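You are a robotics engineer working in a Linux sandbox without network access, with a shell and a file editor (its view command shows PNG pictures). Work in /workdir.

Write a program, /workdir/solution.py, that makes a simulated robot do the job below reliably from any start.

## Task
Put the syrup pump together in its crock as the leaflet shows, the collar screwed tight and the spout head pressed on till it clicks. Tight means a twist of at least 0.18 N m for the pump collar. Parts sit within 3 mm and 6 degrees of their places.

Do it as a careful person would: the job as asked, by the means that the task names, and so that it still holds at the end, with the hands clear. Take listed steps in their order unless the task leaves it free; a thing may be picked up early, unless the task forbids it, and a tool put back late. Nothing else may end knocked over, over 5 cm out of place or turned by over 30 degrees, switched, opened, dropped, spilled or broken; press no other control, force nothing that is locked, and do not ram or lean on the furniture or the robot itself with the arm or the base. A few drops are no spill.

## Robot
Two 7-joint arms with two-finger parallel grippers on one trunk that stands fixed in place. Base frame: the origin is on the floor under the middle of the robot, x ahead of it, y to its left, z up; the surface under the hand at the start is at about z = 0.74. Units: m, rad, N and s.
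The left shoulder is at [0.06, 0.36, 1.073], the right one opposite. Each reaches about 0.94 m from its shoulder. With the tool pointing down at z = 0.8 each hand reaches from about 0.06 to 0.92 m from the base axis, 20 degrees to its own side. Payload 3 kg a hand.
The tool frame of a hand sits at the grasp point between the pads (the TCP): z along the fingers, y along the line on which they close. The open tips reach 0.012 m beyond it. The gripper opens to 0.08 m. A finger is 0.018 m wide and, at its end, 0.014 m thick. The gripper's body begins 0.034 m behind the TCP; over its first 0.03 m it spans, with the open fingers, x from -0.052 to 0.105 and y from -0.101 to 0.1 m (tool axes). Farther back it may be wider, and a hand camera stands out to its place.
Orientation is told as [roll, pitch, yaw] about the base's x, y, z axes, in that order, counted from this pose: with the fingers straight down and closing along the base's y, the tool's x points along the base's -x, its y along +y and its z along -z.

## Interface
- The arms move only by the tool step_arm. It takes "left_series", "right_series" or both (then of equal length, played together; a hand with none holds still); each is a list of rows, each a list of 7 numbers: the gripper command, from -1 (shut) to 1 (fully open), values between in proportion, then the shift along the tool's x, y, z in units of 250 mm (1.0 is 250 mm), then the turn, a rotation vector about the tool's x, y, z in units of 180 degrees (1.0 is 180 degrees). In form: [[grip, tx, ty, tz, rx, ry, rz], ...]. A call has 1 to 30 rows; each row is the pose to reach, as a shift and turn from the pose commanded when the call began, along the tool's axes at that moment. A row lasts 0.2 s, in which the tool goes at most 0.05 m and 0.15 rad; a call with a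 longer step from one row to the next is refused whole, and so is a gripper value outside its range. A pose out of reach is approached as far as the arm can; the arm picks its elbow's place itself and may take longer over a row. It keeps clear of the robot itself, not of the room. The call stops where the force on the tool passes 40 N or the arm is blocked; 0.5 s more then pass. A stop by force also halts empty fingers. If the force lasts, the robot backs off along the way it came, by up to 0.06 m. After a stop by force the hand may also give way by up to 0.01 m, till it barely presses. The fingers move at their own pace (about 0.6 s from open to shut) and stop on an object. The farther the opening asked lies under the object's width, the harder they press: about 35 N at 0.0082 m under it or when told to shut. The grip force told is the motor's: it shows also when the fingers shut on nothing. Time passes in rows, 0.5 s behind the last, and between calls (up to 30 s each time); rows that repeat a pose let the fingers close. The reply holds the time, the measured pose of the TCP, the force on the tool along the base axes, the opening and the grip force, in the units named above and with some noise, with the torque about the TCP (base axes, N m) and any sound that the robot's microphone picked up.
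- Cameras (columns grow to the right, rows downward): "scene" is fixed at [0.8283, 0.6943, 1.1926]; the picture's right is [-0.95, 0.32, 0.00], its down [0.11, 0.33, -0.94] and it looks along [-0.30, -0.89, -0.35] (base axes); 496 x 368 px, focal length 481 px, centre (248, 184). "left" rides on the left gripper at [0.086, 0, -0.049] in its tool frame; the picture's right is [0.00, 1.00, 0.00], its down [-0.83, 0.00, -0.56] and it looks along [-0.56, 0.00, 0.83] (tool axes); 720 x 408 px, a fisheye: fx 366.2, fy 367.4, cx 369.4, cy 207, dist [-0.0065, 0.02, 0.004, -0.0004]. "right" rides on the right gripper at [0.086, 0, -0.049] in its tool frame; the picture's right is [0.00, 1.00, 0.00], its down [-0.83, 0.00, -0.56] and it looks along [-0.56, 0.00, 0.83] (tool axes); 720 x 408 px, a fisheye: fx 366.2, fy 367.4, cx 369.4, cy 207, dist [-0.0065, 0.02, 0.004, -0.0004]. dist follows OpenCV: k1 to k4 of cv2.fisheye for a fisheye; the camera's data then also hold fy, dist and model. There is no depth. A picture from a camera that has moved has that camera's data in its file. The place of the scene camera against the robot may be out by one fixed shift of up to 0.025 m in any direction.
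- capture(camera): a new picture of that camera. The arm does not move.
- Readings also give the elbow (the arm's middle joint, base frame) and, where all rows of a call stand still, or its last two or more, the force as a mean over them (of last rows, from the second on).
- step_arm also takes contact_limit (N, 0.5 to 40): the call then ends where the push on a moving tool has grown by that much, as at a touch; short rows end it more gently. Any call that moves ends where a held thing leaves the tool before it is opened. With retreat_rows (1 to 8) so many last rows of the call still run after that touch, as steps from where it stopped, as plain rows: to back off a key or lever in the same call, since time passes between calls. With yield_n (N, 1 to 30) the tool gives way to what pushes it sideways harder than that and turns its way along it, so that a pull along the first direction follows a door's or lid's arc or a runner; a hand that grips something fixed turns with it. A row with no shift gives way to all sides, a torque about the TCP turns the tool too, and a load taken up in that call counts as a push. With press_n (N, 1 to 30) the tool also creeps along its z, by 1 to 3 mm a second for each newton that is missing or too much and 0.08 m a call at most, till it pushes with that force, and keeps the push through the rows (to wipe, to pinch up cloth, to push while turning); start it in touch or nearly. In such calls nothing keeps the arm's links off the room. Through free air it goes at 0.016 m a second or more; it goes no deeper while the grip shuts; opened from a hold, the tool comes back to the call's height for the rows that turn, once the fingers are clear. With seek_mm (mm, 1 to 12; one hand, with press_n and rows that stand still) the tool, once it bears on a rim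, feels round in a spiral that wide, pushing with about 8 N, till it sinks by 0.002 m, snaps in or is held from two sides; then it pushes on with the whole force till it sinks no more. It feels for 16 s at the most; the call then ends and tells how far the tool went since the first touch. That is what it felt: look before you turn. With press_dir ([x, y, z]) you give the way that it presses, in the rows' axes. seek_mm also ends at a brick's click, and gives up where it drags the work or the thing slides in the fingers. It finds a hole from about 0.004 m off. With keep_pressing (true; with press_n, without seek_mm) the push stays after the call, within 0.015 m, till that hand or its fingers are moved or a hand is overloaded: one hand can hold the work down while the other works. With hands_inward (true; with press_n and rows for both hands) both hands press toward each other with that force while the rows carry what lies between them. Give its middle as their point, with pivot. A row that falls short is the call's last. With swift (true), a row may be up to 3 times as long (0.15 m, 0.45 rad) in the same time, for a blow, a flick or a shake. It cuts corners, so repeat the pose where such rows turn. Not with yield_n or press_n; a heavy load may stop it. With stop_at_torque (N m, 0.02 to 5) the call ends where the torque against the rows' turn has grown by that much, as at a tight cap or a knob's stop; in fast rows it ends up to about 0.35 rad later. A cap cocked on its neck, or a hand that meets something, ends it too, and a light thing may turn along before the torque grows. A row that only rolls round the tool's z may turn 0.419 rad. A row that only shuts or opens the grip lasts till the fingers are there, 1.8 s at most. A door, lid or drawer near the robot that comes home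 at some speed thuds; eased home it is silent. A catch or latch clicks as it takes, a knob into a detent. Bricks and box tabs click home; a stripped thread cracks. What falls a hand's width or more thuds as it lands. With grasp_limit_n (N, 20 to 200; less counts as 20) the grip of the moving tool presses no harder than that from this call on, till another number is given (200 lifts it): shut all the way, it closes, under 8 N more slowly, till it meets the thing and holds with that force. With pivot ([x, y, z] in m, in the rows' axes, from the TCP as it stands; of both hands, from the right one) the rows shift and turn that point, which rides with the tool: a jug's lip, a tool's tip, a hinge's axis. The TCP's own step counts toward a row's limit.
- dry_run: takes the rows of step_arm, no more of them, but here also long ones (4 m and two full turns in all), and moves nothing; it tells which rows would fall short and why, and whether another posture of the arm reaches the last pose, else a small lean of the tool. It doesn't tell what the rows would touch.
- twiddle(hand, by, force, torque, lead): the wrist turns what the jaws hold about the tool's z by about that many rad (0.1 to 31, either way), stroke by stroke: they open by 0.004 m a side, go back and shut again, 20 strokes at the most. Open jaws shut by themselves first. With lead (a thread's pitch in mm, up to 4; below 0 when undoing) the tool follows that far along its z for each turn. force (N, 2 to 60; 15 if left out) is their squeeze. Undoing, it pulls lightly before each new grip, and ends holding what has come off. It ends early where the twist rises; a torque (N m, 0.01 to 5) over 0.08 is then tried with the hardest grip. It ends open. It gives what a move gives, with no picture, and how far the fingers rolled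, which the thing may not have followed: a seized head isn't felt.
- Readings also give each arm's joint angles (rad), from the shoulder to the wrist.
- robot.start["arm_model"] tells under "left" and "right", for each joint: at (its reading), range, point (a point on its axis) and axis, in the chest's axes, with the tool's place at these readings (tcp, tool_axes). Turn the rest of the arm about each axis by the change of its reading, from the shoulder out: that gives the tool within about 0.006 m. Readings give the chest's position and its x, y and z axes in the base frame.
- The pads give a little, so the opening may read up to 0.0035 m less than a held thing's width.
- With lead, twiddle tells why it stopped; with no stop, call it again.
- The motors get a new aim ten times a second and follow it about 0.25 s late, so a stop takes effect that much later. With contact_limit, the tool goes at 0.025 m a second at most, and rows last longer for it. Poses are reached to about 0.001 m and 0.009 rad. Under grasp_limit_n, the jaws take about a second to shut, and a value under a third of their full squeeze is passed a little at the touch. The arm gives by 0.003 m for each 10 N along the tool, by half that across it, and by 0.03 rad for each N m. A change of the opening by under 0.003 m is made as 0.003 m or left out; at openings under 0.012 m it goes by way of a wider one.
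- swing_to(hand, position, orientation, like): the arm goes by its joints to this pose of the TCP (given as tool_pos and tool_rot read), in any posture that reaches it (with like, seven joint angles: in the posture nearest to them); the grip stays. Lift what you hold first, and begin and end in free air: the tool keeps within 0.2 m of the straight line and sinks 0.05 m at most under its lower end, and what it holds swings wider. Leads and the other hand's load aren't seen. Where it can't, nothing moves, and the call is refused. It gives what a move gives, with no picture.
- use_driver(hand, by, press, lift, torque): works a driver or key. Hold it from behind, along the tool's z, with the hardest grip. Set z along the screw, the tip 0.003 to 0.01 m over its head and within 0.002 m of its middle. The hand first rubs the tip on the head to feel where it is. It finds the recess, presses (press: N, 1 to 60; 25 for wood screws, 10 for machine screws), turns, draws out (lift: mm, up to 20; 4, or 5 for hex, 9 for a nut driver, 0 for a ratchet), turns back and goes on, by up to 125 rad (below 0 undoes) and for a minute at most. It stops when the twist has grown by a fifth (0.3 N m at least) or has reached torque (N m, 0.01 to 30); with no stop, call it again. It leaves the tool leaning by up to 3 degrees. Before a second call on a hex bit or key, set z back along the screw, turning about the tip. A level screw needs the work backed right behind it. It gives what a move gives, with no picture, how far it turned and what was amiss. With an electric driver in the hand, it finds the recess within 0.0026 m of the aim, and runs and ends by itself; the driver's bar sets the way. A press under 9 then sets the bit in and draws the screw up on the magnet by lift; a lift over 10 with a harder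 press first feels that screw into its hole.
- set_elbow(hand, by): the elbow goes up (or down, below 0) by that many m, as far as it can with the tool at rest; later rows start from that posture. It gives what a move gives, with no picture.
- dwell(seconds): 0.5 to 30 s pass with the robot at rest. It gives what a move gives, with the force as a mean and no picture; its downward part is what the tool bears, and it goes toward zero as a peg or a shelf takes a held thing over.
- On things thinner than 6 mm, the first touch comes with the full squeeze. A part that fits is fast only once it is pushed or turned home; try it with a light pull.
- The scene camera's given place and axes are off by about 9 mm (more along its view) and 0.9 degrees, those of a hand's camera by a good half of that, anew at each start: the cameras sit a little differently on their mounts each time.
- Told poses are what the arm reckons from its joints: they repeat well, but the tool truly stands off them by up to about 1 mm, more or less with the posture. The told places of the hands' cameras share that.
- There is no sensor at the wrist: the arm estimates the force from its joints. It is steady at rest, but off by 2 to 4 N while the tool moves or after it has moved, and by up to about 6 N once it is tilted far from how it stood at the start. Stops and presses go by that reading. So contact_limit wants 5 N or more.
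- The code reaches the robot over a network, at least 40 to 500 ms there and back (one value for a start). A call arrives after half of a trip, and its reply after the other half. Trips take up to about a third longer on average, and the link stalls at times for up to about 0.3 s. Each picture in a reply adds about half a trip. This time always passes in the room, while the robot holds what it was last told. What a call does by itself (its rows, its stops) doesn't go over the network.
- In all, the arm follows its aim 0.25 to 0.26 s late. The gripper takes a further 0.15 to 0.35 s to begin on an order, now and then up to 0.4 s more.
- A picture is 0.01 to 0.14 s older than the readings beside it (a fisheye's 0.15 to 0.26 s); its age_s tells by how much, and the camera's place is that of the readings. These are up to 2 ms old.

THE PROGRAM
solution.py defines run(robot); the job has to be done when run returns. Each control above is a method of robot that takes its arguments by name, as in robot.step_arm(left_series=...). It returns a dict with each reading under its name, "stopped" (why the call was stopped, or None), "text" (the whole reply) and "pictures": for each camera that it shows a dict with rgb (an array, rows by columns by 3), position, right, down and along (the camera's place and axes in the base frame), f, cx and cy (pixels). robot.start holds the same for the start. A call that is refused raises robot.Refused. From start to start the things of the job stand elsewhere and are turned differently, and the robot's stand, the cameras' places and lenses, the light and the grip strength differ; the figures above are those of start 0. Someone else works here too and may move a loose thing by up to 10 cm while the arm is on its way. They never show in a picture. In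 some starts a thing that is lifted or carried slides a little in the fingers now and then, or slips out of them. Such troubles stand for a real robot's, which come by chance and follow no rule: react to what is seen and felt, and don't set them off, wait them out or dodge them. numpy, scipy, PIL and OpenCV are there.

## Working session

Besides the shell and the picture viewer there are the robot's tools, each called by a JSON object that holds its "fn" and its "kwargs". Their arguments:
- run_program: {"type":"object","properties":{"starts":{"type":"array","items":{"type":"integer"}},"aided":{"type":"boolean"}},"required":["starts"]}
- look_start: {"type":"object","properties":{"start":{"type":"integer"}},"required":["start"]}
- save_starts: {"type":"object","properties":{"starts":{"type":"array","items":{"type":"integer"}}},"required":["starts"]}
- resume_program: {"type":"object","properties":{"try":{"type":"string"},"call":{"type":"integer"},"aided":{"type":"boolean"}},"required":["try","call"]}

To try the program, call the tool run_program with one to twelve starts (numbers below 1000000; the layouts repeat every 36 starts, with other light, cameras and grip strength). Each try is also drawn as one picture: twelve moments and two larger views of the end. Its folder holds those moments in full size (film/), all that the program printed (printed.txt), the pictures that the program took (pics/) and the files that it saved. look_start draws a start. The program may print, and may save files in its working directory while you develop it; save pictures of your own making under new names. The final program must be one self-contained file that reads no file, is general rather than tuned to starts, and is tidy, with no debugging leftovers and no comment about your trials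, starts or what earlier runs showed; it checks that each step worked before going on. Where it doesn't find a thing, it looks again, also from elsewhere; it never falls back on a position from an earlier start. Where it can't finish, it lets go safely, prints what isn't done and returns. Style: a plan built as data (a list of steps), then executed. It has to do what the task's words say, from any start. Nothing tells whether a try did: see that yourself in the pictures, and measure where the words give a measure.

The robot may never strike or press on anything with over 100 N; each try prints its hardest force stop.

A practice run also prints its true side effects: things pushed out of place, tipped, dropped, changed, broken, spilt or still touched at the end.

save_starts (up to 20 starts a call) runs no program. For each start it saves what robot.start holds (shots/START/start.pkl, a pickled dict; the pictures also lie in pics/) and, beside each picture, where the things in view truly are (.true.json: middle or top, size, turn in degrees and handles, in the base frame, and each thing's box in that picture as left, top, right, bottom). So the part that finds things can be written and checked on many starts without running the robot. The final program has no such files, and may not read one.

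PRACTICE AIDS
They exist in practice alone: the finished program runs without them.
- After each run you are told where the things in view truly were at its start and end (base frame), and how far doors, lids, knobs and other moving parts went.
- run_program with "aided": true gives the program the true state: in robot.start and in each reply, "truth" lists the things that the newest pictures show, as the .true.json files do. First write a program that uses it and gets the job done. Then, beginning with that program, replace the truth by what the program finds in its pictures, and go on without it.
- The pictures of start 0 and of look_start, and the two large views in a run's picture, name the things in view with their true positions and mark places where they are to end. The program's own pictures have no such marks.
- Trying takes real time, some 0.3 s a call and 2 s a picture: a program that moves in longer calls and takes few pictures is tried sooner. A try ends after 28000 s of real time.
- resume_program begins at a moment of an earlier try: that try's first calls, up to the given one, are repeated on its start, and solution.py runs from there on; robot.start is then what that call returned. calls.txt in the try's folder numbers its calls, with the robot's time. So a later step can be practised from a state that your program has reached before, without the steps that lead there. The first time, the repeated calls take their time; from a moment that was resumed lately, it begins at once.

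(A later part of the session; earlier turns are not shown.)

```bash
cd /workdir; cat src/65_grasp.py src/55_find.py src/20_space.py
```

```text
# ---------------------------------------------------------------- choosing a grasp

SPINS = np.array([frame_of(turn=angle * UP) for angle in np.arange(48) * np.pi / 24])
LEANS = np.arange(-9, 12) * 0.1
EITHER_WAY = np.array([0, np.pi])
HOVER = 0.09


@dataclass
class Ways:
    """The ways to move a part: from any of its starts, with any of the grips, to any of the ends."""
    step: Step
    starts: np.ndarray  # frames of the part that all look alike
    grips: np.ndarray  # tool frames in the part's frame
    ends: np.ndarray
    costs: object = 0.0  # of the grips


def grips(step, spins=(0.0,)):
    """Tool frames in the part's frame, for each spin about its axis and each lean about the jaws' line."""
    return np.array([hand_frame((step.tips + 0.012 * np.cos(lean) + 0.009 * abs(np.sin(lean))) * UP, spin, lean)
                     for spin in spins for lean in LEANS]) @ frame_of((0, step.aside, 0))


def alike(step, body):
    return body.frame[None] if step.kind is SPOUT else body.frame @ SPINS


def ways_upright(step, body, ends):
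    """The ways to stand a part up that stands or lies on its side."""
    if body.tilt > TOPPLED:
        level = body.frame @ grips(step, bearing(body.frame[2]) + EITHER_WAY)
        level, lifts = level[level[:, 2, 2] < -0.4], np.arange(0, 0.011, 0.002)
        held = np.vstack([inv(body.frame) @ raised(level, lift) for lift in lifts])
        return Ways(step, body.frame[None], held, ends, np.repeat(150 * lifts, len(level)))
    if step.kind is SPOUT:  # its tube shows best when it points to the camera
        spins = np.add.outer(EITHER_WAY, np.linspace(-0.65, 0.65, 11)).ravel()
        costs = np.repeat(np.sin(spins) ** 2 + 0.3 * (np.cos(spins) > 0), len(LEANS))
        return Ways(step, body.frame[None], grips(step, spins), ends, costs)
    return Ways(step, body.frame @ SPINS, grips(step), ends)


def ways_from_above(step, body, point, across, ends, cost=0.0):
    """The ways to move a part without tipping it; the jaws close on the point, across a level direction."""
    held = inv(body.frame) @ frame_of(point) @ grips(step, across + EITHER_WAY)
    return Ways(step, body.frame[None], held, ends, cost)


def ways_to_fit(step, body, seat, spot, failures):
    """The ways to bring a part to its seat or, if it can't go there as it is, to lay it down better at the spot."""
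    kind, aside = step.kind, replace(step, finish="lay aside")

    def at_spot(*bodies, gap=0.001):
        return np.vstack([frame_of((*spot[:2], gap)) @ SPINS @ grounded(body).frame for body in bodies])

    if kind is SEAL and on_post(body):
        return [ways_upright(replace(OFF_POST, tips=OFF_POST.tips + 0.0005 * failures), body, at_spot(body))]
    if kind is SEAL and body.tilt > 0.15:
        rim = carry(body.frame, 0.018 * unit(body.frame[2, :3] * [1, 1, 0]) + 0.0057 * UP)
        by_rim = replace(aside, tips=-0.0045, gape=0.022, aside=0.0)
        return [ways_from_above(by_rim, body, rim, bearing(rim - body.middle) + np.pi / 2, at_spot(body))]
    if body.tilt > UPSIDE_DOWN:
        lying = [fallen(kind, fall) for fall in kind.falls if fall[1] < 180]
        spins = np.add.outer([-bearing(pose.frame[2]) for pose in lying], EITHER_WAY).ravel()
        held = frame_of(0.012 * UP, (np.pi, 0, 0)) @ grips(replace(step, tips=0.0), spins)
        ways = [Ways(aside, alike(step, body), held, at_spot(*lying, gap=0.002))]
    elif body.tilt > TOPPLED and kind is SPOUT:
        ways = [ways_upright(replace(aside, tips=-0.004), body, at_spot(body.at(np.eye(4)), gap=0.0055))]
    else:
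        ways = [ways_upright(step, body, alike(step, body.at(raised(seat, step.short))))]
    if body.tilt > TOPPLED:
        as_it_lies = replace(aside, tips=max(-0.007, TABLE_Z + 0.0015 - body.middle[2]), widths=(0.008, step.widths[1]))
        across = bearing(body.frame[:3, 0 if kind is SPOUT else 2])
        ways.append(ways_from_above(as_it_lies, body, body.middle, across, at_spot(body), cost=7.0))
    return ways


class Approaches:
    """A table of tool frames that an arm might come down to, and how awkward each is."""

    def __init__(self, arm, step, frames, obstacles):
        self.frames, self.opening = frames, step.gape
        flat, shape = frames.reshape(-1, 4, 4), frames.shape[:2]
        angles, slack = arm.chain.solve(flat)
        slack = np.minimum(slack, arm.chain.solve(raised(flat, HOVER), angles)[1] + 0.05)
        lean = np.arccos(np.clip(-flat[:, 2, 2], -1, 1))
        strain = 2 * ramp(slack, 0.5, 0.15) ** 2 + 0.5 * norm(flat[:, :2, 3] - arm.shoulder[:2], axis=1) + 0.2 * np.abs(angles[:, 4])
        strain += (lean + lean ** 2) * (1.2 if step.kind in (SEAL, COLLAR, SPOUT) else 0.4)
        self.strain = np.where((slack > 0.15) & (headroom(flat, hand_boxes(step.gape)) > 0.0005), strain, np.inf).reshape(shape)
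        self.angles, self.joints = angles.reshape(*shape, 7), arm.chain.place(angles)[0].reshape(*shape, 7, 3)
        self.obstacles = [points[norm(points[:, :2] - flat[0, :2, 3], axis=1) < 0.4] for points in obstacles]

    def crowding(self, index):
        return crowding(self.frames[index], self.joints[index], self.opening, *self.obstacles)


def cheapest(costs, extra):
    """The index with the least sum of its cost and extra(index), which is slow to work out; and that sum."""
    best, least = None, np.inf
    for index in zip(*np.unravel_index(np.argsort(costs, axis=None), costs.shape)):
        if costs[index] >= least:
            break
        total = costs[index] + extra(index)
        if total < least:
            best, least = index, total
    return best, least


@dataclass
class Grasp:
    cost: float
    step: Step
    arm: Arm
    start: np.ndarray  # the part's frame before and after the move
    end: np.ndarray
    held: np.ndarray  # the part's frame in the tool frame
    taking_posture: np.ndarray
    putting_posture: np.ndarray


def best_grasp(arm, ways, obstacles, failed):
    """The arm's least awkward way to move the part, unlike the tool frames that failed; None if it has none."""
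    step = ways.step
    surface = Body(step.kind.lathes, np.eye(4)).surface()
    clear = np.array([hand_gaps(grip, step.gape, surface).min() > 0.002 for grip in ways.grips])
    take, put = (Approaches(arm, step, frames[:, None] @ ways.grips, obstacles) for frames in (ways.starts, ways.ends))
    costs = take.strain + np.where(clear, ways.costs, np.inf)
    for frame in failed:
        costs = costs + 4 * ramp(norm((take.frames - frame) * [1, 1, 1, 20], axis=(2, 3)), 0.8, 0.2)

    @lru_cache(None)
    def best_put(grip):
        return cheapest(put.strain[:, grip], lambda end: put.crowding((*end, grip)))

    least = put.strain.min(0)
    taking, cost = cheapest(costs + least, lambda index: take.crowding(index) + best_put(index[1])[1] - least[index[1]])
    if taking is None:
        return None
    (start, grip), (end,) = taking, best_put(taking[1])[0]
    return Grasp(cost, step, arm, ways.starts[start], ways.ends[end], inv(ways.grips[grip]), take.angles[taking], put.angles[end, grip])
# ---------------------------------------------------------------- finding things

LEVEL = np.eye(3)[:2]
TOPPLED, UPSIDE_DOWN = 0.9, 2.4


def on_post(seal):
    return seal.tilt < 0.12 and abs(seal.foot[2] - TABLE_Z - POST) < 0.004


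def grounded(body):
    """The body as it is turned, on the table at the origin."""
    return body.moved((*-body.middle[:2], TABLE_Z - body.surface()[:, 2].min()))


def fallen(kind, fall):
    return grounded(Body(kind.lathes, frame_of(turn=(0, np.radians(fall[1]), 0)) @ frame_of(turn=np.radians(fall[0]) * UP)))


def colour_map(views, kind, patch, heights):
    """For each cell, how much of the kind's colour the views see there at these heights."""
    total, count = np.zeros((2, patch.count, patch.count), np.float32)
    for view in views:
        for height in heights:
            rates, shown = patch.seen_in(view, rated(view, kind.colour), height)
            total += rates * shown
            count += shown
    return total / np.maximum(count, len(heights) * min(len(views), 2))


def standing_spots(views, kind, stand, patch, count=6):
    """Bodies that stand at this height where the kind's colour shows in the kind's size."""
    inner, outer, *heights = kind.spot
    steps = np.arange(-int((outer + 0.016) / patch.cell), int((outer + 0.016) / patch.cell) + 1) * patch.cell
    radii = np.hypot(*np.meshgrid(steps, steps))
    inside = (radii >= inner) & (radii <= outer)
    outside = (radii > outer + 0.005) & (radii < outer + 0.016) | (radii < inner - 0.005)
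    ratings = cv2.filter2D(colour_map(views, kind, patch, stand + np.array(heights)), -1, inside / inside.sum() - outside / outside.sum())
    peaks = (ratings == cv2.dilate(ratings, inside.astype(np.uint8) | (radii < inner + 0.006))) & (ratings > 0.15)
    return [Body(kind.lathes, frame_of(foot + stand * UP)) for foot in patch.points[peaks][np.argsort(-ratings[peaks])[:count]]]


def fallen_spots(views, kind, fall, patch, count=6):
    """Bodies that lie on the table in this way, where their outline from above and their colour suit the views."""
    body = fallen(kind, fall)
    height = body.middle[2] - TABLE_Z
    edges, seen = np.zeros((patch.count, patch.count, 2), np.float32), 2.0
    for view in views:
        level, shown = patch.seen_in(view, view.smooth, height)
        shown = cv2.erode(shown, None)[..., None]
        edges, seen = edges + edges_of(level, 5 * view.grain) * shown, seen + shown
    layers = np.dstack([cv2.GaussianBlur(edges / seen, (0, 0), 1), colour_map(views, kind, patch, [height])]).astype(np.float32)
    points, tangents = body.contour(2 * UP, patch.cell)
    if kind.plain:  # a shiny tube is streaked all over along its axis
        points = np.vstack([points, body.lathes[0].surface])
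        tangents = np.vstack([tangents, np.tile(UP, (len(points) - len(tangents), 1))])
    bare = ~body.hides(carry(body.frame, points), 2 * UP)

    def summed(layer, places, weights):
        kernel = np.zeros((81, 81), np.float32)
        np.add.at(kernel, tuple(np.round(places[:, 1::-1].T / patch.cell).astype(int) + 40), weights / len(places))
        return cv2.filter2D(layers[..., layer], -1, kernel)

    def rate(turned):
        normals = doubled(np.cross(UP, tangents[bare] @ turned.frame[:3, :3].T))
        outline = sum(summed(k, carry(turned.frame, points[bare]), normals[:, k]) for k in (0, 1))
        return outline if kind.plain else outline * summed(2, turned.surface(), 1.0)

    bodies = [body.moved(turn=yaw * UP) for yaw in np.arange(48) * np.pi / 24]
    ratings = np.array([rate(turned) for turned in bodies])
    best = ratings.max(0)
    peaks = np.argwhere((best == cv2.dilate(best, np.ones((19, 19)))) & (best > 0.1 * best.max()))
    return [bodies[ratings[:, row, column].argmax()].moved(patch.points[row, column] * [1, 1, 0], yaw * UP)
            for row, column in peaks[np.argsort(-best[tuple(peaks.T)])[:count]] for yaw in (0, np.pi)]


def best_views(views, body, others, count=6):
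    """The views that show most of the body's outline."""
    views = [view for view in views if view.shows(view.project(body.middle))]
    lengths = [len(body.outline(view, others)[0]) / norm(view.frame[:3, 3] - body.middle) for view in views]
    return [views[k] for k in np.argsort(lengths)[::-1][:count] if lengths[k] > 0]


def outline_match(views, body, others=()):
    """How well the pictures' edges follow the body's outline, from 0 to 1."""
    matches = np.concatenate([edge_match(view, *body.outline(view, others)[1:]) for view in views])
    return float(matches.sum() / max(len(matches), 12))


def likeness(views, kind, body, others=()):
    """How well both the body's outline and the kind's colour suit the views, from 0 to 1."""
    pixels = np.array([view.project(body.surface()) for view in views])
    coloured = sum(sample(rated(view, kind.colour), at).sum() for view, at in zip(views, pixels))
    shown = sum(view.shows(at).sum() for view, at in zip(views, pixels))
    return outline_match(views, body, others) * (1 if kind.plain else ramp(coloured / max(shown, 1), 0, 0.4))


def turned_to_colour(views, body):
    """The spout head, turned about its axis so that its tube lies where the views see its colour."""
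    tube = carry(SPOUT.lathes[1].seat, np.linspace(0.024, 0.06, 8)[:, None] * UP)
    frames = [body.frame @ frame_of(turn=angle * UP) for angle in np.arange(0, 2 * np.pi, 0.02)]
    points = np.array([carry(frame, tube) for frame in frames])
    ratings = sum(sample(rated(view, SPOUT.colour), view.project(points)).mean(1) for view in views)
    return body.at(frames[ndimage.gaussian_filter1d(ratings, 3, mode="wrap").argmax()])


def fit_pose(views, kind, body, others=(), free=False):
    """The body, moved a little on its support so that it suits the views; if free, also lifted and tipped."""
    yaw = 0.05 if kind is SPOUT or body.tilt > 0.2 else 0.0
    spread = np.array([0.002, 0.002, 0.002 * free, 0.03 * free, 0.03 * free, yaw])
    return fit_edges(views, lambda n: body.moved(n[:3], n[3:]), spread, (8, 5, 3, 2, 2) if free else (4, 2, 2), others)[0]


def settle(views, kind, body, within, others=()):
    """The body, shifted on its support by up to within m so that it suits the views."""
    if kind is SPOUT and body.tilt < TOPPLED:
        body = turned_to_colour(views, body.at(slide_to_edges(views, Body(body.lathes[:1], body.frame), LEVEL, within, others).frame))
    else:
        body = slide_to_edges(views, body, LEVEL, within, others)
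    return fit_pose(views, kind, body, others)


def search(views, kind, patch, others=(), or_fallen=False):
    """The places where the kind may stand, or also lie, best first, each as a rating from 0 to 1 and a body."""
    bodies = [body for stand in kind.stands for body in standing_spots(views, kind, stand, patch)]
    bodies += [body for fall in kind.falls if or_fallen for body in fallen_spots(views, kind, fall, patch)]
    found = []
    for body in bodies:
        near = best_views(views, body, others)
        if near:
            body = settle(near, kind, body, kind.vague, others)
            found.append((likeness(near, kind, body, others) * min(len(near), 2) / 2, body))
    return sorted(found, key=lambda entry: -entry[0])


def label_bearing(views, crock):
    """The direction in which the crock's dark label faces, and how clearly it shows (0 to 1)."""
    outward = circle(720)
    points = crock.foot + 0.056 * outward + np.array([0.034, 0.038, 0.070, 0.074])[:, None, None] * UP
    total, weight = np.zeros((2, len(outward)))
    for view in views:
        pixels = view.project(points)
        facing = ramp((unit(view.frame[:3, 3] - points) * outward).sum(-1), 0.1, 0.3) * view.shows(pixels)
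        values = sample(view.colours[..., 2], pixels)
        beside = sample(view.colours[..., 2], view.project(points[:1] + 0.056 * UP))
        total += (facing * (2 * ramp(values / (beside + 0.01), 0.75, 0.5) - 1)).sum(0)
        weight += facing.sum(0)
    ratings = ndimage.uniform_filter1d(total / np.maximum(weight, 2), 201, mode="wrap")
    best = ndimage.gaussian_filter1d(ratings, 3, mode="wrap").argmax()
    return bearing(outward[best]), ratings[best]


def blue_patches(view, barrel):
    """How unevenly blue the barrel's bore is, in grey levels. The ball lies too deep to be lit, but it tints the wall."""
    mouth = barrel.top - 0.001 * UP + np.multiply.outer(np.arange(0.002, 0.012, 0.001), circle(40))
    red, _, blue = sample(cv2.GaussianBlur(view.smooth, (0, 0), 2), view.project(mouth)).reshape(-1, 3).T
    return np.std(blue - np.polyval(np.polyfit(red, blue, 1), red))
# ---------------------------------------------------------------- room for the hand

# The hand without its fingers, as boxes in the tool frame: (x0, x1, y0, y1, z0, z1).
HAND_BOXES = [
    (-0.020, 0.020, -0.090, 0.090, -0.112, -0.034),  # body
    (-0.016, 0.016, -0.103, 0.103, -0.112, -0.038),  # its ends
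    (-0.052, -0.020, -0.014, 0.014, -0.090, -0.041),  # box on its back
    (0.074, 0.099, -0.014, 0.014, -0.084, -0.049),  # camera
    (0.050, 0.110, -0.014, 0.014, -0.092, -0.064),  # its rear and its stalk
    (0.020, 0.050, -0.007, 0.007, -0.102, -0.079),
    (-0.046, 0.046, -0.046, 0.046, -0.280, -0.100),  # wrist
    (-0.028, 0.028, 0.030, 0.096, -0.155, -0.110),  # wrist's handle
]
LENS = np.array([0.086, 0.0, -0.049])
ARM_RADIUS = 0.068


def hand_boxes(opening):
    half = opening / 2
    fingers = [(-0.009, 0.009, half, half + 0.015, -0.008, 0.012), (-0.011, 0.011, half + 0.004, half + 0.027, -0.034, -0.008)]
    fingers += [(x0, x1, -y1, -y0, z0, z1) for x0, x1, y0, y1, z0, z1 in fingers]
    return np.array(HAND_BOXES + fingers).reshape(-1, 3, 2)


def headroom(frames, boxes):
    """How far the lowest of these boxes of the hand is over the table."""
    return frames[..., 2, 3] + (boxes * frames[..., None, 2, :3, None]).min(-1).sum(-1).min(-1) - TABLE_Z


def hand_gaps(frame, opening, points):
    """Each point's distance from the hand; below zero inside it."""
    boxes, local = hand_boxes(opening), carry(inv(frame), points)
    result = np.ones(len(points))
    near = (np.abs(local[:, :2]) < 0.14).all(1) & (local[:, 2] < 0.04)
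    outside = np.maximum(boxes[:, :, 0] - local[near, None], local[near, None] - boxes[:, :, 1])
    result[near] = (norm(np.maximum(outside, 0), axis=2) + np.minimum(outside.max(2), 0)).min(1)
    return result


def gaps(frame, joints, opening, points):
    """Each point's distance from hand and forearm."""
    wrist, limb = joints[5], joints[3] - joints[5]
    along = np.clip((points - wrist) @ limb / (limb @ limb), 0, 1)
    return np.minimum(hand_gaps(frame, opening, points), norm(points - wrist - along[:, None] * limb, axis=1) - ARM_RADIUS)


def columns(points):
    """The points, thinned, with the room under them filled: the hand comes from above."""
    filled = np.vstack([points - depth * UP for depth in np.arange(0, 0.3, 0.03)])
    filled = filled[filled[:, 2] > TABLE_Z + 0.002]
    return filled[np.unique((filled / [0.004, 0.004, 0.008]).astype(int), axis=0, return_index=True)[1]]


def crowding(frame, joints, opening, solid, clutter, margin=0.0):
    """Zero with room to spare, about 2 where the hand grazes something, and more where it would hit it.

    Solid points are exact; clutter has some stray points, so it counts by their number.
    """
    least = min(gaps(frame, joints, opening, solid).min(initial=1), headroom(frame, hand_boxes(opening)[:len(HAND_BOXES)]))
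    near = np.maximum(gaps(frame, joints, opening, clutter) - margin, -0.002)
    return 2.5 * np.exp((margin - least) / 0.003) + 0.3 * np.exp(-near / 0.003).sum()
```

```bash
cd /workdir; cat src/30_view.py src/40_shape.py src/57_room.py
```

```text
# ---------------------------------------------------------------- pictures


def sample(image, pixels):
    """The image's values at pixels of any array shape; zero outside it."""
    flat = pixels.reshape(-1, 2).astype(np.float32)
    padded = np.pad(flat, ((0, -len(flat) % 256 or 256), (0, 0))).reshape(-1, 256, 2)
    values = cv2.remap(image, padded, None, cv2.INTER_LINEAR)
    return values.reshape(-1, *image.shape[2:])[:len(flat)].reshape(pixels.shape[:-1] + image.shape[2:])


def slopes_of(image):
    return np.array([cv2.Sobel(image, cv2.CV_32F, k, 1 - k, scale=1 / 8) for k in (1, 0)])


def doubled(normals):
    """The cosine and sine of twice each normal's angle, which are the same for either side of an edge."""
    return np.stack([normals[..., 0] ** 2 - normals[..., 1] ** 2, 2 * normals[..., 0] * normals[..., 1]], -1)


def edges_of(image, faint):
    """At each pixel of a colour image the edge's strength (0 to 1) times its doubled normal."""
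    slopes = np.moveaxis(slopes_of(image), 0, -1)
    return doubled(slopes).sum(2) / ((slopes ** 2).sum((2, 3)) + faint ** 2)[..., None]


class View:
    """A picture of a hand's fisheye camera."""

    def __init__(self, picture, arm):
        self.arm = arm
        self.hand = arm.frame
        self.told = frame_with(picture["position"], [picture[axis] for axis in ("right", "down", "along")])
        self.focal = np.array([picture["f"], picture["fy"]])
        self.middle = np.array([picture["cx"], picture["cy"]])
        self.bend = [*picture["dist"][::-1], 1.0]
        self.rgb = picture["rgb"]
        self.open = np.zeros(self.rgb.shape[:2], np.uint8)
        self.open[4:-4, 4:-4] = 1
        for box in hand_boxes(arm.opening)[len(HAND_BOXES):]:
            corners = np.stack(np.meshgrid(*[np.linspace(low - 0.001, high + 0.001, 3) for low, high in box]), -1)
            self.cover(carry(self.hand, corners.reshape(-1, 3)))

    @property
    def frame(self):
        return self.told @ self.arm.mount

    def lens(self, points):
        """Pixels of points given in the camera's frame."""
        across = np.hypot(points[..., 0], points[..., 1]) + 1e-12
        angle = np.arctan2(across, points[..., 2])
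        return points[..., :2] * (angle * np.polyval(self.bend, angle ** 2) / across)[..., None] * self.focal + self.middle

    def project(self, points):
        return self.lens(carry(inv(self.frame), points))

    def cover(self, points):
        """Marks the hull of these points as hidden."""
        cv2.fillConvexPoly(self.open, cv2.convexHull(self.project(points).round().astype(np.int32)), 0)

    def without(self, bodies):
        """The same view with these bodies hidden."""
        rest = copy(self)
        rest.open = self.open.copy()
        for body in bodies:
            rest.cover(body.surface())
        rest.open = cv2.erode(rest.open, None, iterations=2)
        return rest

    def shows(self, pixels):
        return sample(self.open, pixels) > 0

    @cached_property
    def smooth(self):
        return cv2.GaussianBlur(self.rgb.astype(np.float32), (0, 0), 0.7)

    @cached_property
    def grain(self):
        """The colour gradient, per pixel, that noise alone makes."""
        return float(np.percentile(norm(np.gradient(self.smooth, axis=1), axis=2), 50)) + 0.3

    @cached_property
    def edges(self):
        return edges_of(self.smooth, 4 * self.grain) * self.open[..., None]

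    @cached_property
    def colours(self):
        """Hue, saturation and value, with the table as white."""
        pale = self.smooth[::4, ::4].reshape(-1, 3)
        pale = pale[pale.min(1) >= min(0.7, np.percentile(pale.min(1) / (pale.max(1) + 1), 80)) * pale.max(1)]
        pale = pale[pale[:, 1] >= np.median(pale[:, 1])] + 1
        white = np.median(pale / pale[:, 1:2], axis=0) * np.median(pale[:, 1])
        return cv2.cvtColor(self.smooth / white, cv2.COLOR_RGB2HSV)


class Patch:
    """A square of the table, cut into cells."""

    def __init__(self, middle, half, cell):
        self.cell, self.count = cell, 6 * int(np.ceil(half / cell / 3))
        fine = (np.arange(self.count) - (self.count - 1) / 2) * cell
        self.points, self.coarse = (
            np.stack([*np.meshgrid(middle[0] + steps, middle[1] + steps), np.full((len(steps),) * 2, TABLE_Z)], -1)
            for steps in (fine, fine.reshape(-1, 6).mean(1)))

    def seen_in(self, view, image, height):
        """The image as it falls on the cells at this height over the table, and which cells the view shows."""
        pixels = cv2.resize(view.project(self.coarse + height * UP).astype(np.float32), (self.count,) * 2)
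        return cv2.remap(image, pixels, None, cv2.INTER_LINEAR), cv2.remap(view.open, pixels, None, cv2.INTER_NEAREST)
# ---------------------------------------------------------------- shapes and their outlines


def circle(count):
    angles = np.linspace(0, 2 * np.pi, count, endpoint=False)
    return np.column_stack([np.cos(angles), np.sin(angles), 0 * angles])


class Lathe:
    """A round solid. Its profile lists (radius, height) in mm, from the bottom up the outside and down the inside.

    Only the corners listed in creases show as lines on the solid; the others show where they bound it.
    """

    def __init__(self, *profile, creases=(), seat=np.eye(4)):
        self.profile = np.array(profile, float) / 1000
        self.creases, self.seat = creases, seat

    @cached_property
    def surface(self):
        rings = []
        for start, end in zip(self.profile, self.profile[1:]):
            for radius, height in np.linspace(start, end, int(norm(end - start) / 0.005) + 2):
                rings.append(radius * circle(int(2 * np.pi * radius / 0.005) + 4) + height * UP)
        return np.vstack(rings)

    def hides(self, points, eye):
        """Whether the solid lies between the points and the eye, all in its own frame."""
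        rays = unit(eye - points)
        slope = np.where(np.abs(rays[:, 2:]) < 1e-4, 1e-4, rays[:, 2:])
        (radius, height), (widen, rise) = self.profile[:-1].T, np.diff(self.profile, axis=0).T
        start, pace = (height - points[:, 2:]) / slope, rise / slope
        first = points[:, None, :2] + start[..., None] * rays[:, None, :2]
        drift = pace[..., None] * rays[:, None, :2]
        a = (drift ** 2).sum(2) - widen ** 2 + 1e-15
        b = (first * drift).sum(2) - radius * widen
        c = (first ** 2).sum(2) - radius ** 2
        root = np.sqrt(np.maximum(b * b - a * c, 0))
        shares = np.stack([-b - root, -b + root]) / a
        return ((root > 0) & (shares >= 0) & (shares <= 1) & (start + shares * pace > 0.0007)).any((0, 2))

    def outline(self, eye, spacing):
        """Points and tangents of the rims, and of the lines where the sides turn away from the eye."""
        points, tangents = [], []
        sides = np.diff(self.profile, axis=0)
        for k, (radius, height) in enumerate(self.profile[:-1]):
            if radius > 0:
                outward = circle(int(np.clip(2 * np.pi * radius / spacing, 16, 120)))
                facing = [rise * (outward @ eye - radius) > widen * (eye[2] - height) for widen, rise in sides[[k - 1, k]]]
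                outward = outward[(facing[0] != facing[1]) | (k in self.creases)]
                points.append(radius * outward + height * UP)
                tangents.append(np.cross(UP, outward))
        for (r0, z0), (r1, z1) in zip(self.profile, self.profile[1:]):
            cosine = (r0 + (r1 - r0) * (eye[2] - z0) / (z1 - z0)) / (np.hypot(*eye[:2]) + 1e-9) if z1 > z0 else 2
            if abs(cosine) < 1:
                count = int(np.clip(round(np.hypot(r1 - r0, z1 - z0) / spacing), 1, 30))
                shares = (np.arange(count)[:, None] + 0.5) / count
                for angle in np.arctan2(eye[1], eye[0]) + np.array([-1, 1]) * np.arccos(cosine):
                    low, high = (np.array([r * np.cos(angle), r * np.sin(angle), z]) for r, z in ((r0, z0), (r1, z1)))
                    points.append(low + shares * (high - low))
                    tangents.append(np.tile(unit(high - low), (count, 1)))
        return np.vstack(points or [np.zeros((0, 3))]), np.vstack(tangents or [np.zeros((0, 3))])


class Sphere(Lathe):
    def __init__(self, radius):
        super().__init__(*[(radius * np.sin(angle), radius - radius * np.cos(angle)) for angle in np.linspace(0, np.pi, 9)])
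        self.radius = radius / 1000

    def outline(self, eye, spacing):
        toward = unit(eye - self.radius * UP)
        outward = Rotation.align_vectors(toward, UP)[0].apply(circle(24))
        return self.radius * (UP + outward), np.cross(toward, outward)


@dataclass
class Body:
    """A thing made of lathes, and its frame, whose origin is the middle of its foot."""
    lathes: tuple
    frame: np.ndarray

    @property
    def foot(self):
        return self.frame[:3, 3]

    @property
    def top(self):
        return carry(self.frame, self.lathes[0].profile[:, 1].max() * UP)

    @property
    def middle(self):
        return (self.foot + self.top) / 2

    @property
    def tilt(self):
        return np.arccos(np.clip(self.frame[2, 2], -1, 1))

    def at(self, frame):
        return Body(self.lathes, frame)

    def moved(self, shift=(0, 0, 0), turn=(0, 0, 0)):
        """The body, turned about its middle and shifted, both in base axes."""
        return self.at(frame_of(self.middle + shift, turn) @ frame_of(-self.middle) @ self.frame)

    def joined(self, other):
        """This body with the other one fixed to it."""
        added = [copy(lathe) for lathe in other.lathes]
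        for lathe in added:
            lathe.seat = inv(self.frame) @ other.frame @ lathe.seat
        return Body((*self.lathes, *added), self.frame)

    def surface(self):
        return np.vstack([carry(self.frame @ lathe.seat, lathe.surface) for lathe in self.lathes])

    def hides(self, points, eye):
        hidden = np.zeros(len(points), bool)
        for lathe in self.lathes:
            inward = inv(self.frame @ lathe.seat)
            hidden |= lathe.hides(carry(inward, points), carry(inward, eye))
        return hidden

    def contour(self, eye, spacing):
        """Points and tangents of the outline for this eye, hidden or not, in the body's frame."""
        points, tangents = [], []
        for lathe in self.lathes:
            own = lathe.outline(carry(inv(self.frame @ lathe.seat), eye), spacing)
            points.append(carry(lathe.seat, own[0]))
            tangents.append(own[1] @ lathe.seat[:3, :3].T)
        return np.vstack(points), np.vstack(tangents)

    def outline(self, view, others=()):
        """The visible outline: points in the body's frame, their pixels, and the normals there in the picture."""
        eye = view.frame[:3, 3]
        points, tangents = self.contour(eye, 3 * norm(eye - self.foot) / view.focal[0])
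        placed = carry(self.frame, points)
        pixels = view.project(placed)
        along = unit(view.project(carry(self.frame, points + 1e-4 * tangents)) - pixels)
        seen = view.shows(pixels)
        for body in (self, *others):
            seen[seen] = ~body.hides(placed[seen], eye)
        return points[seen], pixels[seen], along[seen, ::-1] * [1, -1]


def edge_match(view, pixels, normals, blur=0.0):
    """How well the picture has edges (0 to 1) at these pixels across these normals."""
    edges = cv2.GaussianBlur(view.edges, (0, 0), blur) if blur else view.edges
    return (sample(edges, pixels) * doubled(normals)).sum(-1)


def nearest_edges(view, pixels, normals, reach):
    """How far along each normal the best edge within reach lies, in pixels, and how clear it is (0 to 1)."""
    steps = np.arange(-reach - 1, reach + 1.1, 0.5)
    sideways = normals[:, None, None, ::-1] * [-1, 1] * np.array([-1, 0, 1])[:, None]
    colours = sample(view.smooth, pixels[:, None, None] + steps[:, None, None] * normals[:, None, None] + sideways).mean(2)
    slope = norm(colours[:, 2:] - colours[:, :-2], axis=2)
    before, here, after = slope[:, :-2], slope[:, 1:-1], slope[:, 2:]
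    clear = here ** 2 / (here ** 2 + (4 * view.grain) ** 2) * ((here >= before) & (here > after))
    best = (clear * np.sqrt(here) / (1 + 2 * (steps[2:-2] / reach) ** 2)).argmax(1)
    pick = np.arange(len(pixels)), best
    bend = np.minimum(before[pick] - 2 * here[pick] + after[pick], -1e-6)
    return steps[2:-2][best] + np.clip(0.25 * (before[pick] - after[pick]) / bend, -0.5, 0.5), clear[pick]


def fit_edges(views, arrange, spread, reaches, others=()):
    """Finds the numbers for which the outline lies on the pictures' edges.

    arrange(numbers) returns the body and may also set a camera's mount; spread tells how far from zero each number
    is likely to be. Returns the body and the share of its outline that has an edge.
    """
    numbers, share = np.zeros(len(spread)), 0.0
    for reach in reaches:
        body = arrange(numbers * spread)
        marks, weights = [], []
        for view in views:
            points, pixels, normals = body.outline(view, others)
            offsets, clear = nearest_edges(view, pixels, normals, reach)
            marks.append((view, points, pixels + offsets[:, None] * normals, normals))
            weights.append(clear)
        weights = np.concatenate(weights)
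        if len(weights) < 8:
            return body, 0.0

        def misses(trial):
            frame = arrange(trial * spread).frame
            return np.concatenate([((view.project(carry(frame, points)) - found) * normals).sum(1) for view, points, found, normals in marks])

        miss = misses(numbers)
        slopes = np.column_stack([(misses(numbers + 1e-3 * one) - miss) * 1e3 for one in np.eye(len(spread))])
        change = np.zeros(len(spread))
        for scale in np.geomspace(reach, max(reach / 5, 0.4), 6):
            trust = weights / (1 + ((miss + slopes @ change) / scale) ** 2) ** 2
            change = -np.linalg.solve(slopes.T * trust @ slopes + np.eye(len(spread)), slopes.T * trust @ miss + numbers)
        numbers = numbers + change
        share = float(np.mean(weights * (np.abs(miss + slopes @ change) < 1.0)))
    return arrange(numbers * spread), share


def slide_to_edges(views, body, ways, within, others=()):
    """Tries shifts of the body along these ways, up to within m, and returns it at the one that suits the edges best."""
    pixel = min(norm(view.frame[:3, 3] - body.foot) / view.focal[0] for view in views)
    step = max(pixel, within / 16)
    steps = np.arange(-within, within + step / 2, step)
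    shifts = np.stack(np.meshgrid(*[steps] * len(ways)), -1).reshape(-1, len(ways))
    total = np.zeros(len(shifts))
    for view in views:
        points, pixels, normals = body.outline(view, others)
        placed = carry(body.frame, points)
        moves = np.stack([(view.project(placed + 1e-3 * way) - pixels) * 1e3 for way in ways])
        total += edge_match(view, pixels + np.tensordot(shifts, moves, 1), normals, 0.5 * step / pixel).sum(1)
    return body.moved(shifts[total.argmax()] @ ways)
# ---------------------------------------------------------------- what else is on the table


def agreed_edges(views, patch):
    """The points over the patch at which the views see the same edge, and how well they agree (0 to 1)."""
    images = [np.log(view.smooth.mean(2) + 20) for view in views]
    points, scores = [], []
    for height in np.arange(0, 0.28, 0.004):
        total = np.zeros((2, patch.count, patch.count), np.float32)
        count = total[0] + 5
        for view, image in zip(views, images):
            level, shown = patch.seen_in(view, image, height)
            shown = cv2.erode(shown, None)
            slope = slopes_of(level)
            total += slope * (shown / np.sqrt((slope ** 2).sum(0) + 0.015 ** 2))
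            count += shown
        score = cv2.GaussianBlur((total ** 2).sum(0) / count ** 2, (0, 0), 0.8)
        if height == 0:
            score *= 1.15  # soft shadows suit any height; give them to the table
        points.append(patch.points[score > 0.17] + height * UP)
        scores.append(score[score > 0.17])
    return np.vstack(points), np.concatenate(scores)


def lumps_of(points):
    """For each point, the number of the lump that it belongs to, and that lump's size."""
    cells = ((points - points.min(0, initial=1)) / [0.012, 0.012, 0.02]).astype(int).T
    filled = np.zeros(cells.max(1, initial=0) + 1)
    filled[tuple(cells)] = 1
    lumps = ndimage.label(filled, np.ones((3, 3, 3)))[0][tuple(cells)]
    return lumps, np.bincount(lumps)[lumps]


def standing_points(views, patch):
    """Points on whatever stands on the patch: the best edge along each line of sight, in lumps that reach the table."""
    points, scores = agreed_edges(views, patch)
    wins, seen = np.zeros((2, len(points)))
    for view in views:
        pixels = view.project(points)
        shown = view.shows(pixels)
        cells = tuple(pixels[shown].round().astype(int).T[::-1])
        best = np.zeros(view.open.shape, np.float32)
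        np.maximum.at(best, cells, scores[shown])
        wins[shown] += scores[shown] >= 0.93 * cv2.dilate(best, None)[cells]
        seen += shown
    points = points[(wins >= np.maximum(0.55 * seen, 4)) & (points[:, 2] > TABLE_Z + 0.002)]
    lumps, sizes = lumps_of(points)
    return points[np.isin(lumps, lumps[points[:, 2] < TABLE_Z + 0.06]) & (sizes >= 25)]


def box(back, front, half, height):
    """Points on the rim of a box's top, and all over that top."""
    along, across = np.meshgrid(np.linspace(back, front, int((front - back) / 0.004)), np.linspace(-half, half, int(half / 0.002)))
    top = np.dstack([along, across, np.full_like(along, height)])
    return np.vstack([top[0, ::2], top[-1, ::2], top[::2, 0], top[::2, -1]]), top.reshape(-1, 3)


# The stands that the parts dry on, as boxes. The block's origin is under its high end, the rest's under the seal's post.
BLOCK = (box(-0.03, 0.03, 0.03, 0.05), box(0.03, 0.14, 0.03, 0.018))
REST = (box(-0.092, -0.032, 0.025, 0.015), box(-0.032, 0.028, 0.025, 0.005))


def locate_stand(stand, points, origins):
    """The frame, at one of these origins, in which the stand's rims lie best on the points, and how well (0 to 1)."""
    cell = np.array([0.002, 0.002, 0.004])
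    corner = np.append(origins.min(0)[:2] - 0.16, TABLE_Z) - cell / 2
    shape = np.append((np.ptp(origins, axis=0)[:2] + 0.32) // cell[:2], 16).astype(int)
    volume = np.histogramdd((points - corner) / cell, shape, [(0, count) for count in shape])[0]
    volume = np.tanh(3 * ndimage.gaussian_filter(volume, (1, 1, 0.5)))
    rims = np.vstack([rim for rim, _ in stand])

    def best(feet, yaws, order):
        ratings = np.array([ndimage.map_coordinates(volume, ((feet[:, None] + carry(frame_of(turn=yaw * UP), rims) - corner) / cell - 0.5).T,
                                                    order=order).mean(0) for yaw in yaws])
        turn, place = np.unravel_index(ratings.argmax(), ratings.shape)
        return feet[place], yaws[turn], ratings.max()

    foot, yaw, _ = best(origins, np.arange(0, 2 * np.pi, 0.06), 0)
    foot, yaw, rating = best(Patch(foot, 0.004, 0.0007).points.reshape(-1, 3), yaw + np.linspace(-0.08, 0.08, 17), 1)
    return frame_of(foot, yaw * UP), rating


def stand_tops(points, middle, seal):
    """Points on the tops of the stands that show among the standing points."""
    origins = Patch(middle, 0.48, 0.004).points.reshape(-1, 3)
    level = points[np.abs(points[:, 2] - TABLE_Z - 0.05) < 0.003]
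    candidates = [(BLOCK, origins[cKDTree(level[:, :2]).query(origins[:, :2], distance_upper_bound=0.022)[0] < 1])]
    if seal and on_post(seal):
        candidates.append((REST, np.array([[*seal.foot[:2], TABLE_Z]])))
    tops = [np.zeros((0, 3))]
    for stand, origins in candidates:
        frame, rating = locate_stand(stand, points, origins) if len(origins) else (None, 0)
        note("stand", len(stand[0][0]), rating)
        if rating > 0.18:
            tops += [carry(frame, top) for _, top in stand]
    return np.vstack(tops)


def clutter_among(points, known):
    """The points that belong to nothing known, without small lumps. What is tall may go on above what was seen."""
    points = points[cKDTree(known[:, :2]).query(points[:, :2])[0] > 0.018]
    points = points[lumps_of(points)[1] >= 120]
    tall = points[points[:, 2] > TABLE_Z + 0.16]
    return np.vstack([points, tall * [1, 1, 0] + (TABLE_Z + 0.28) * UP])
```

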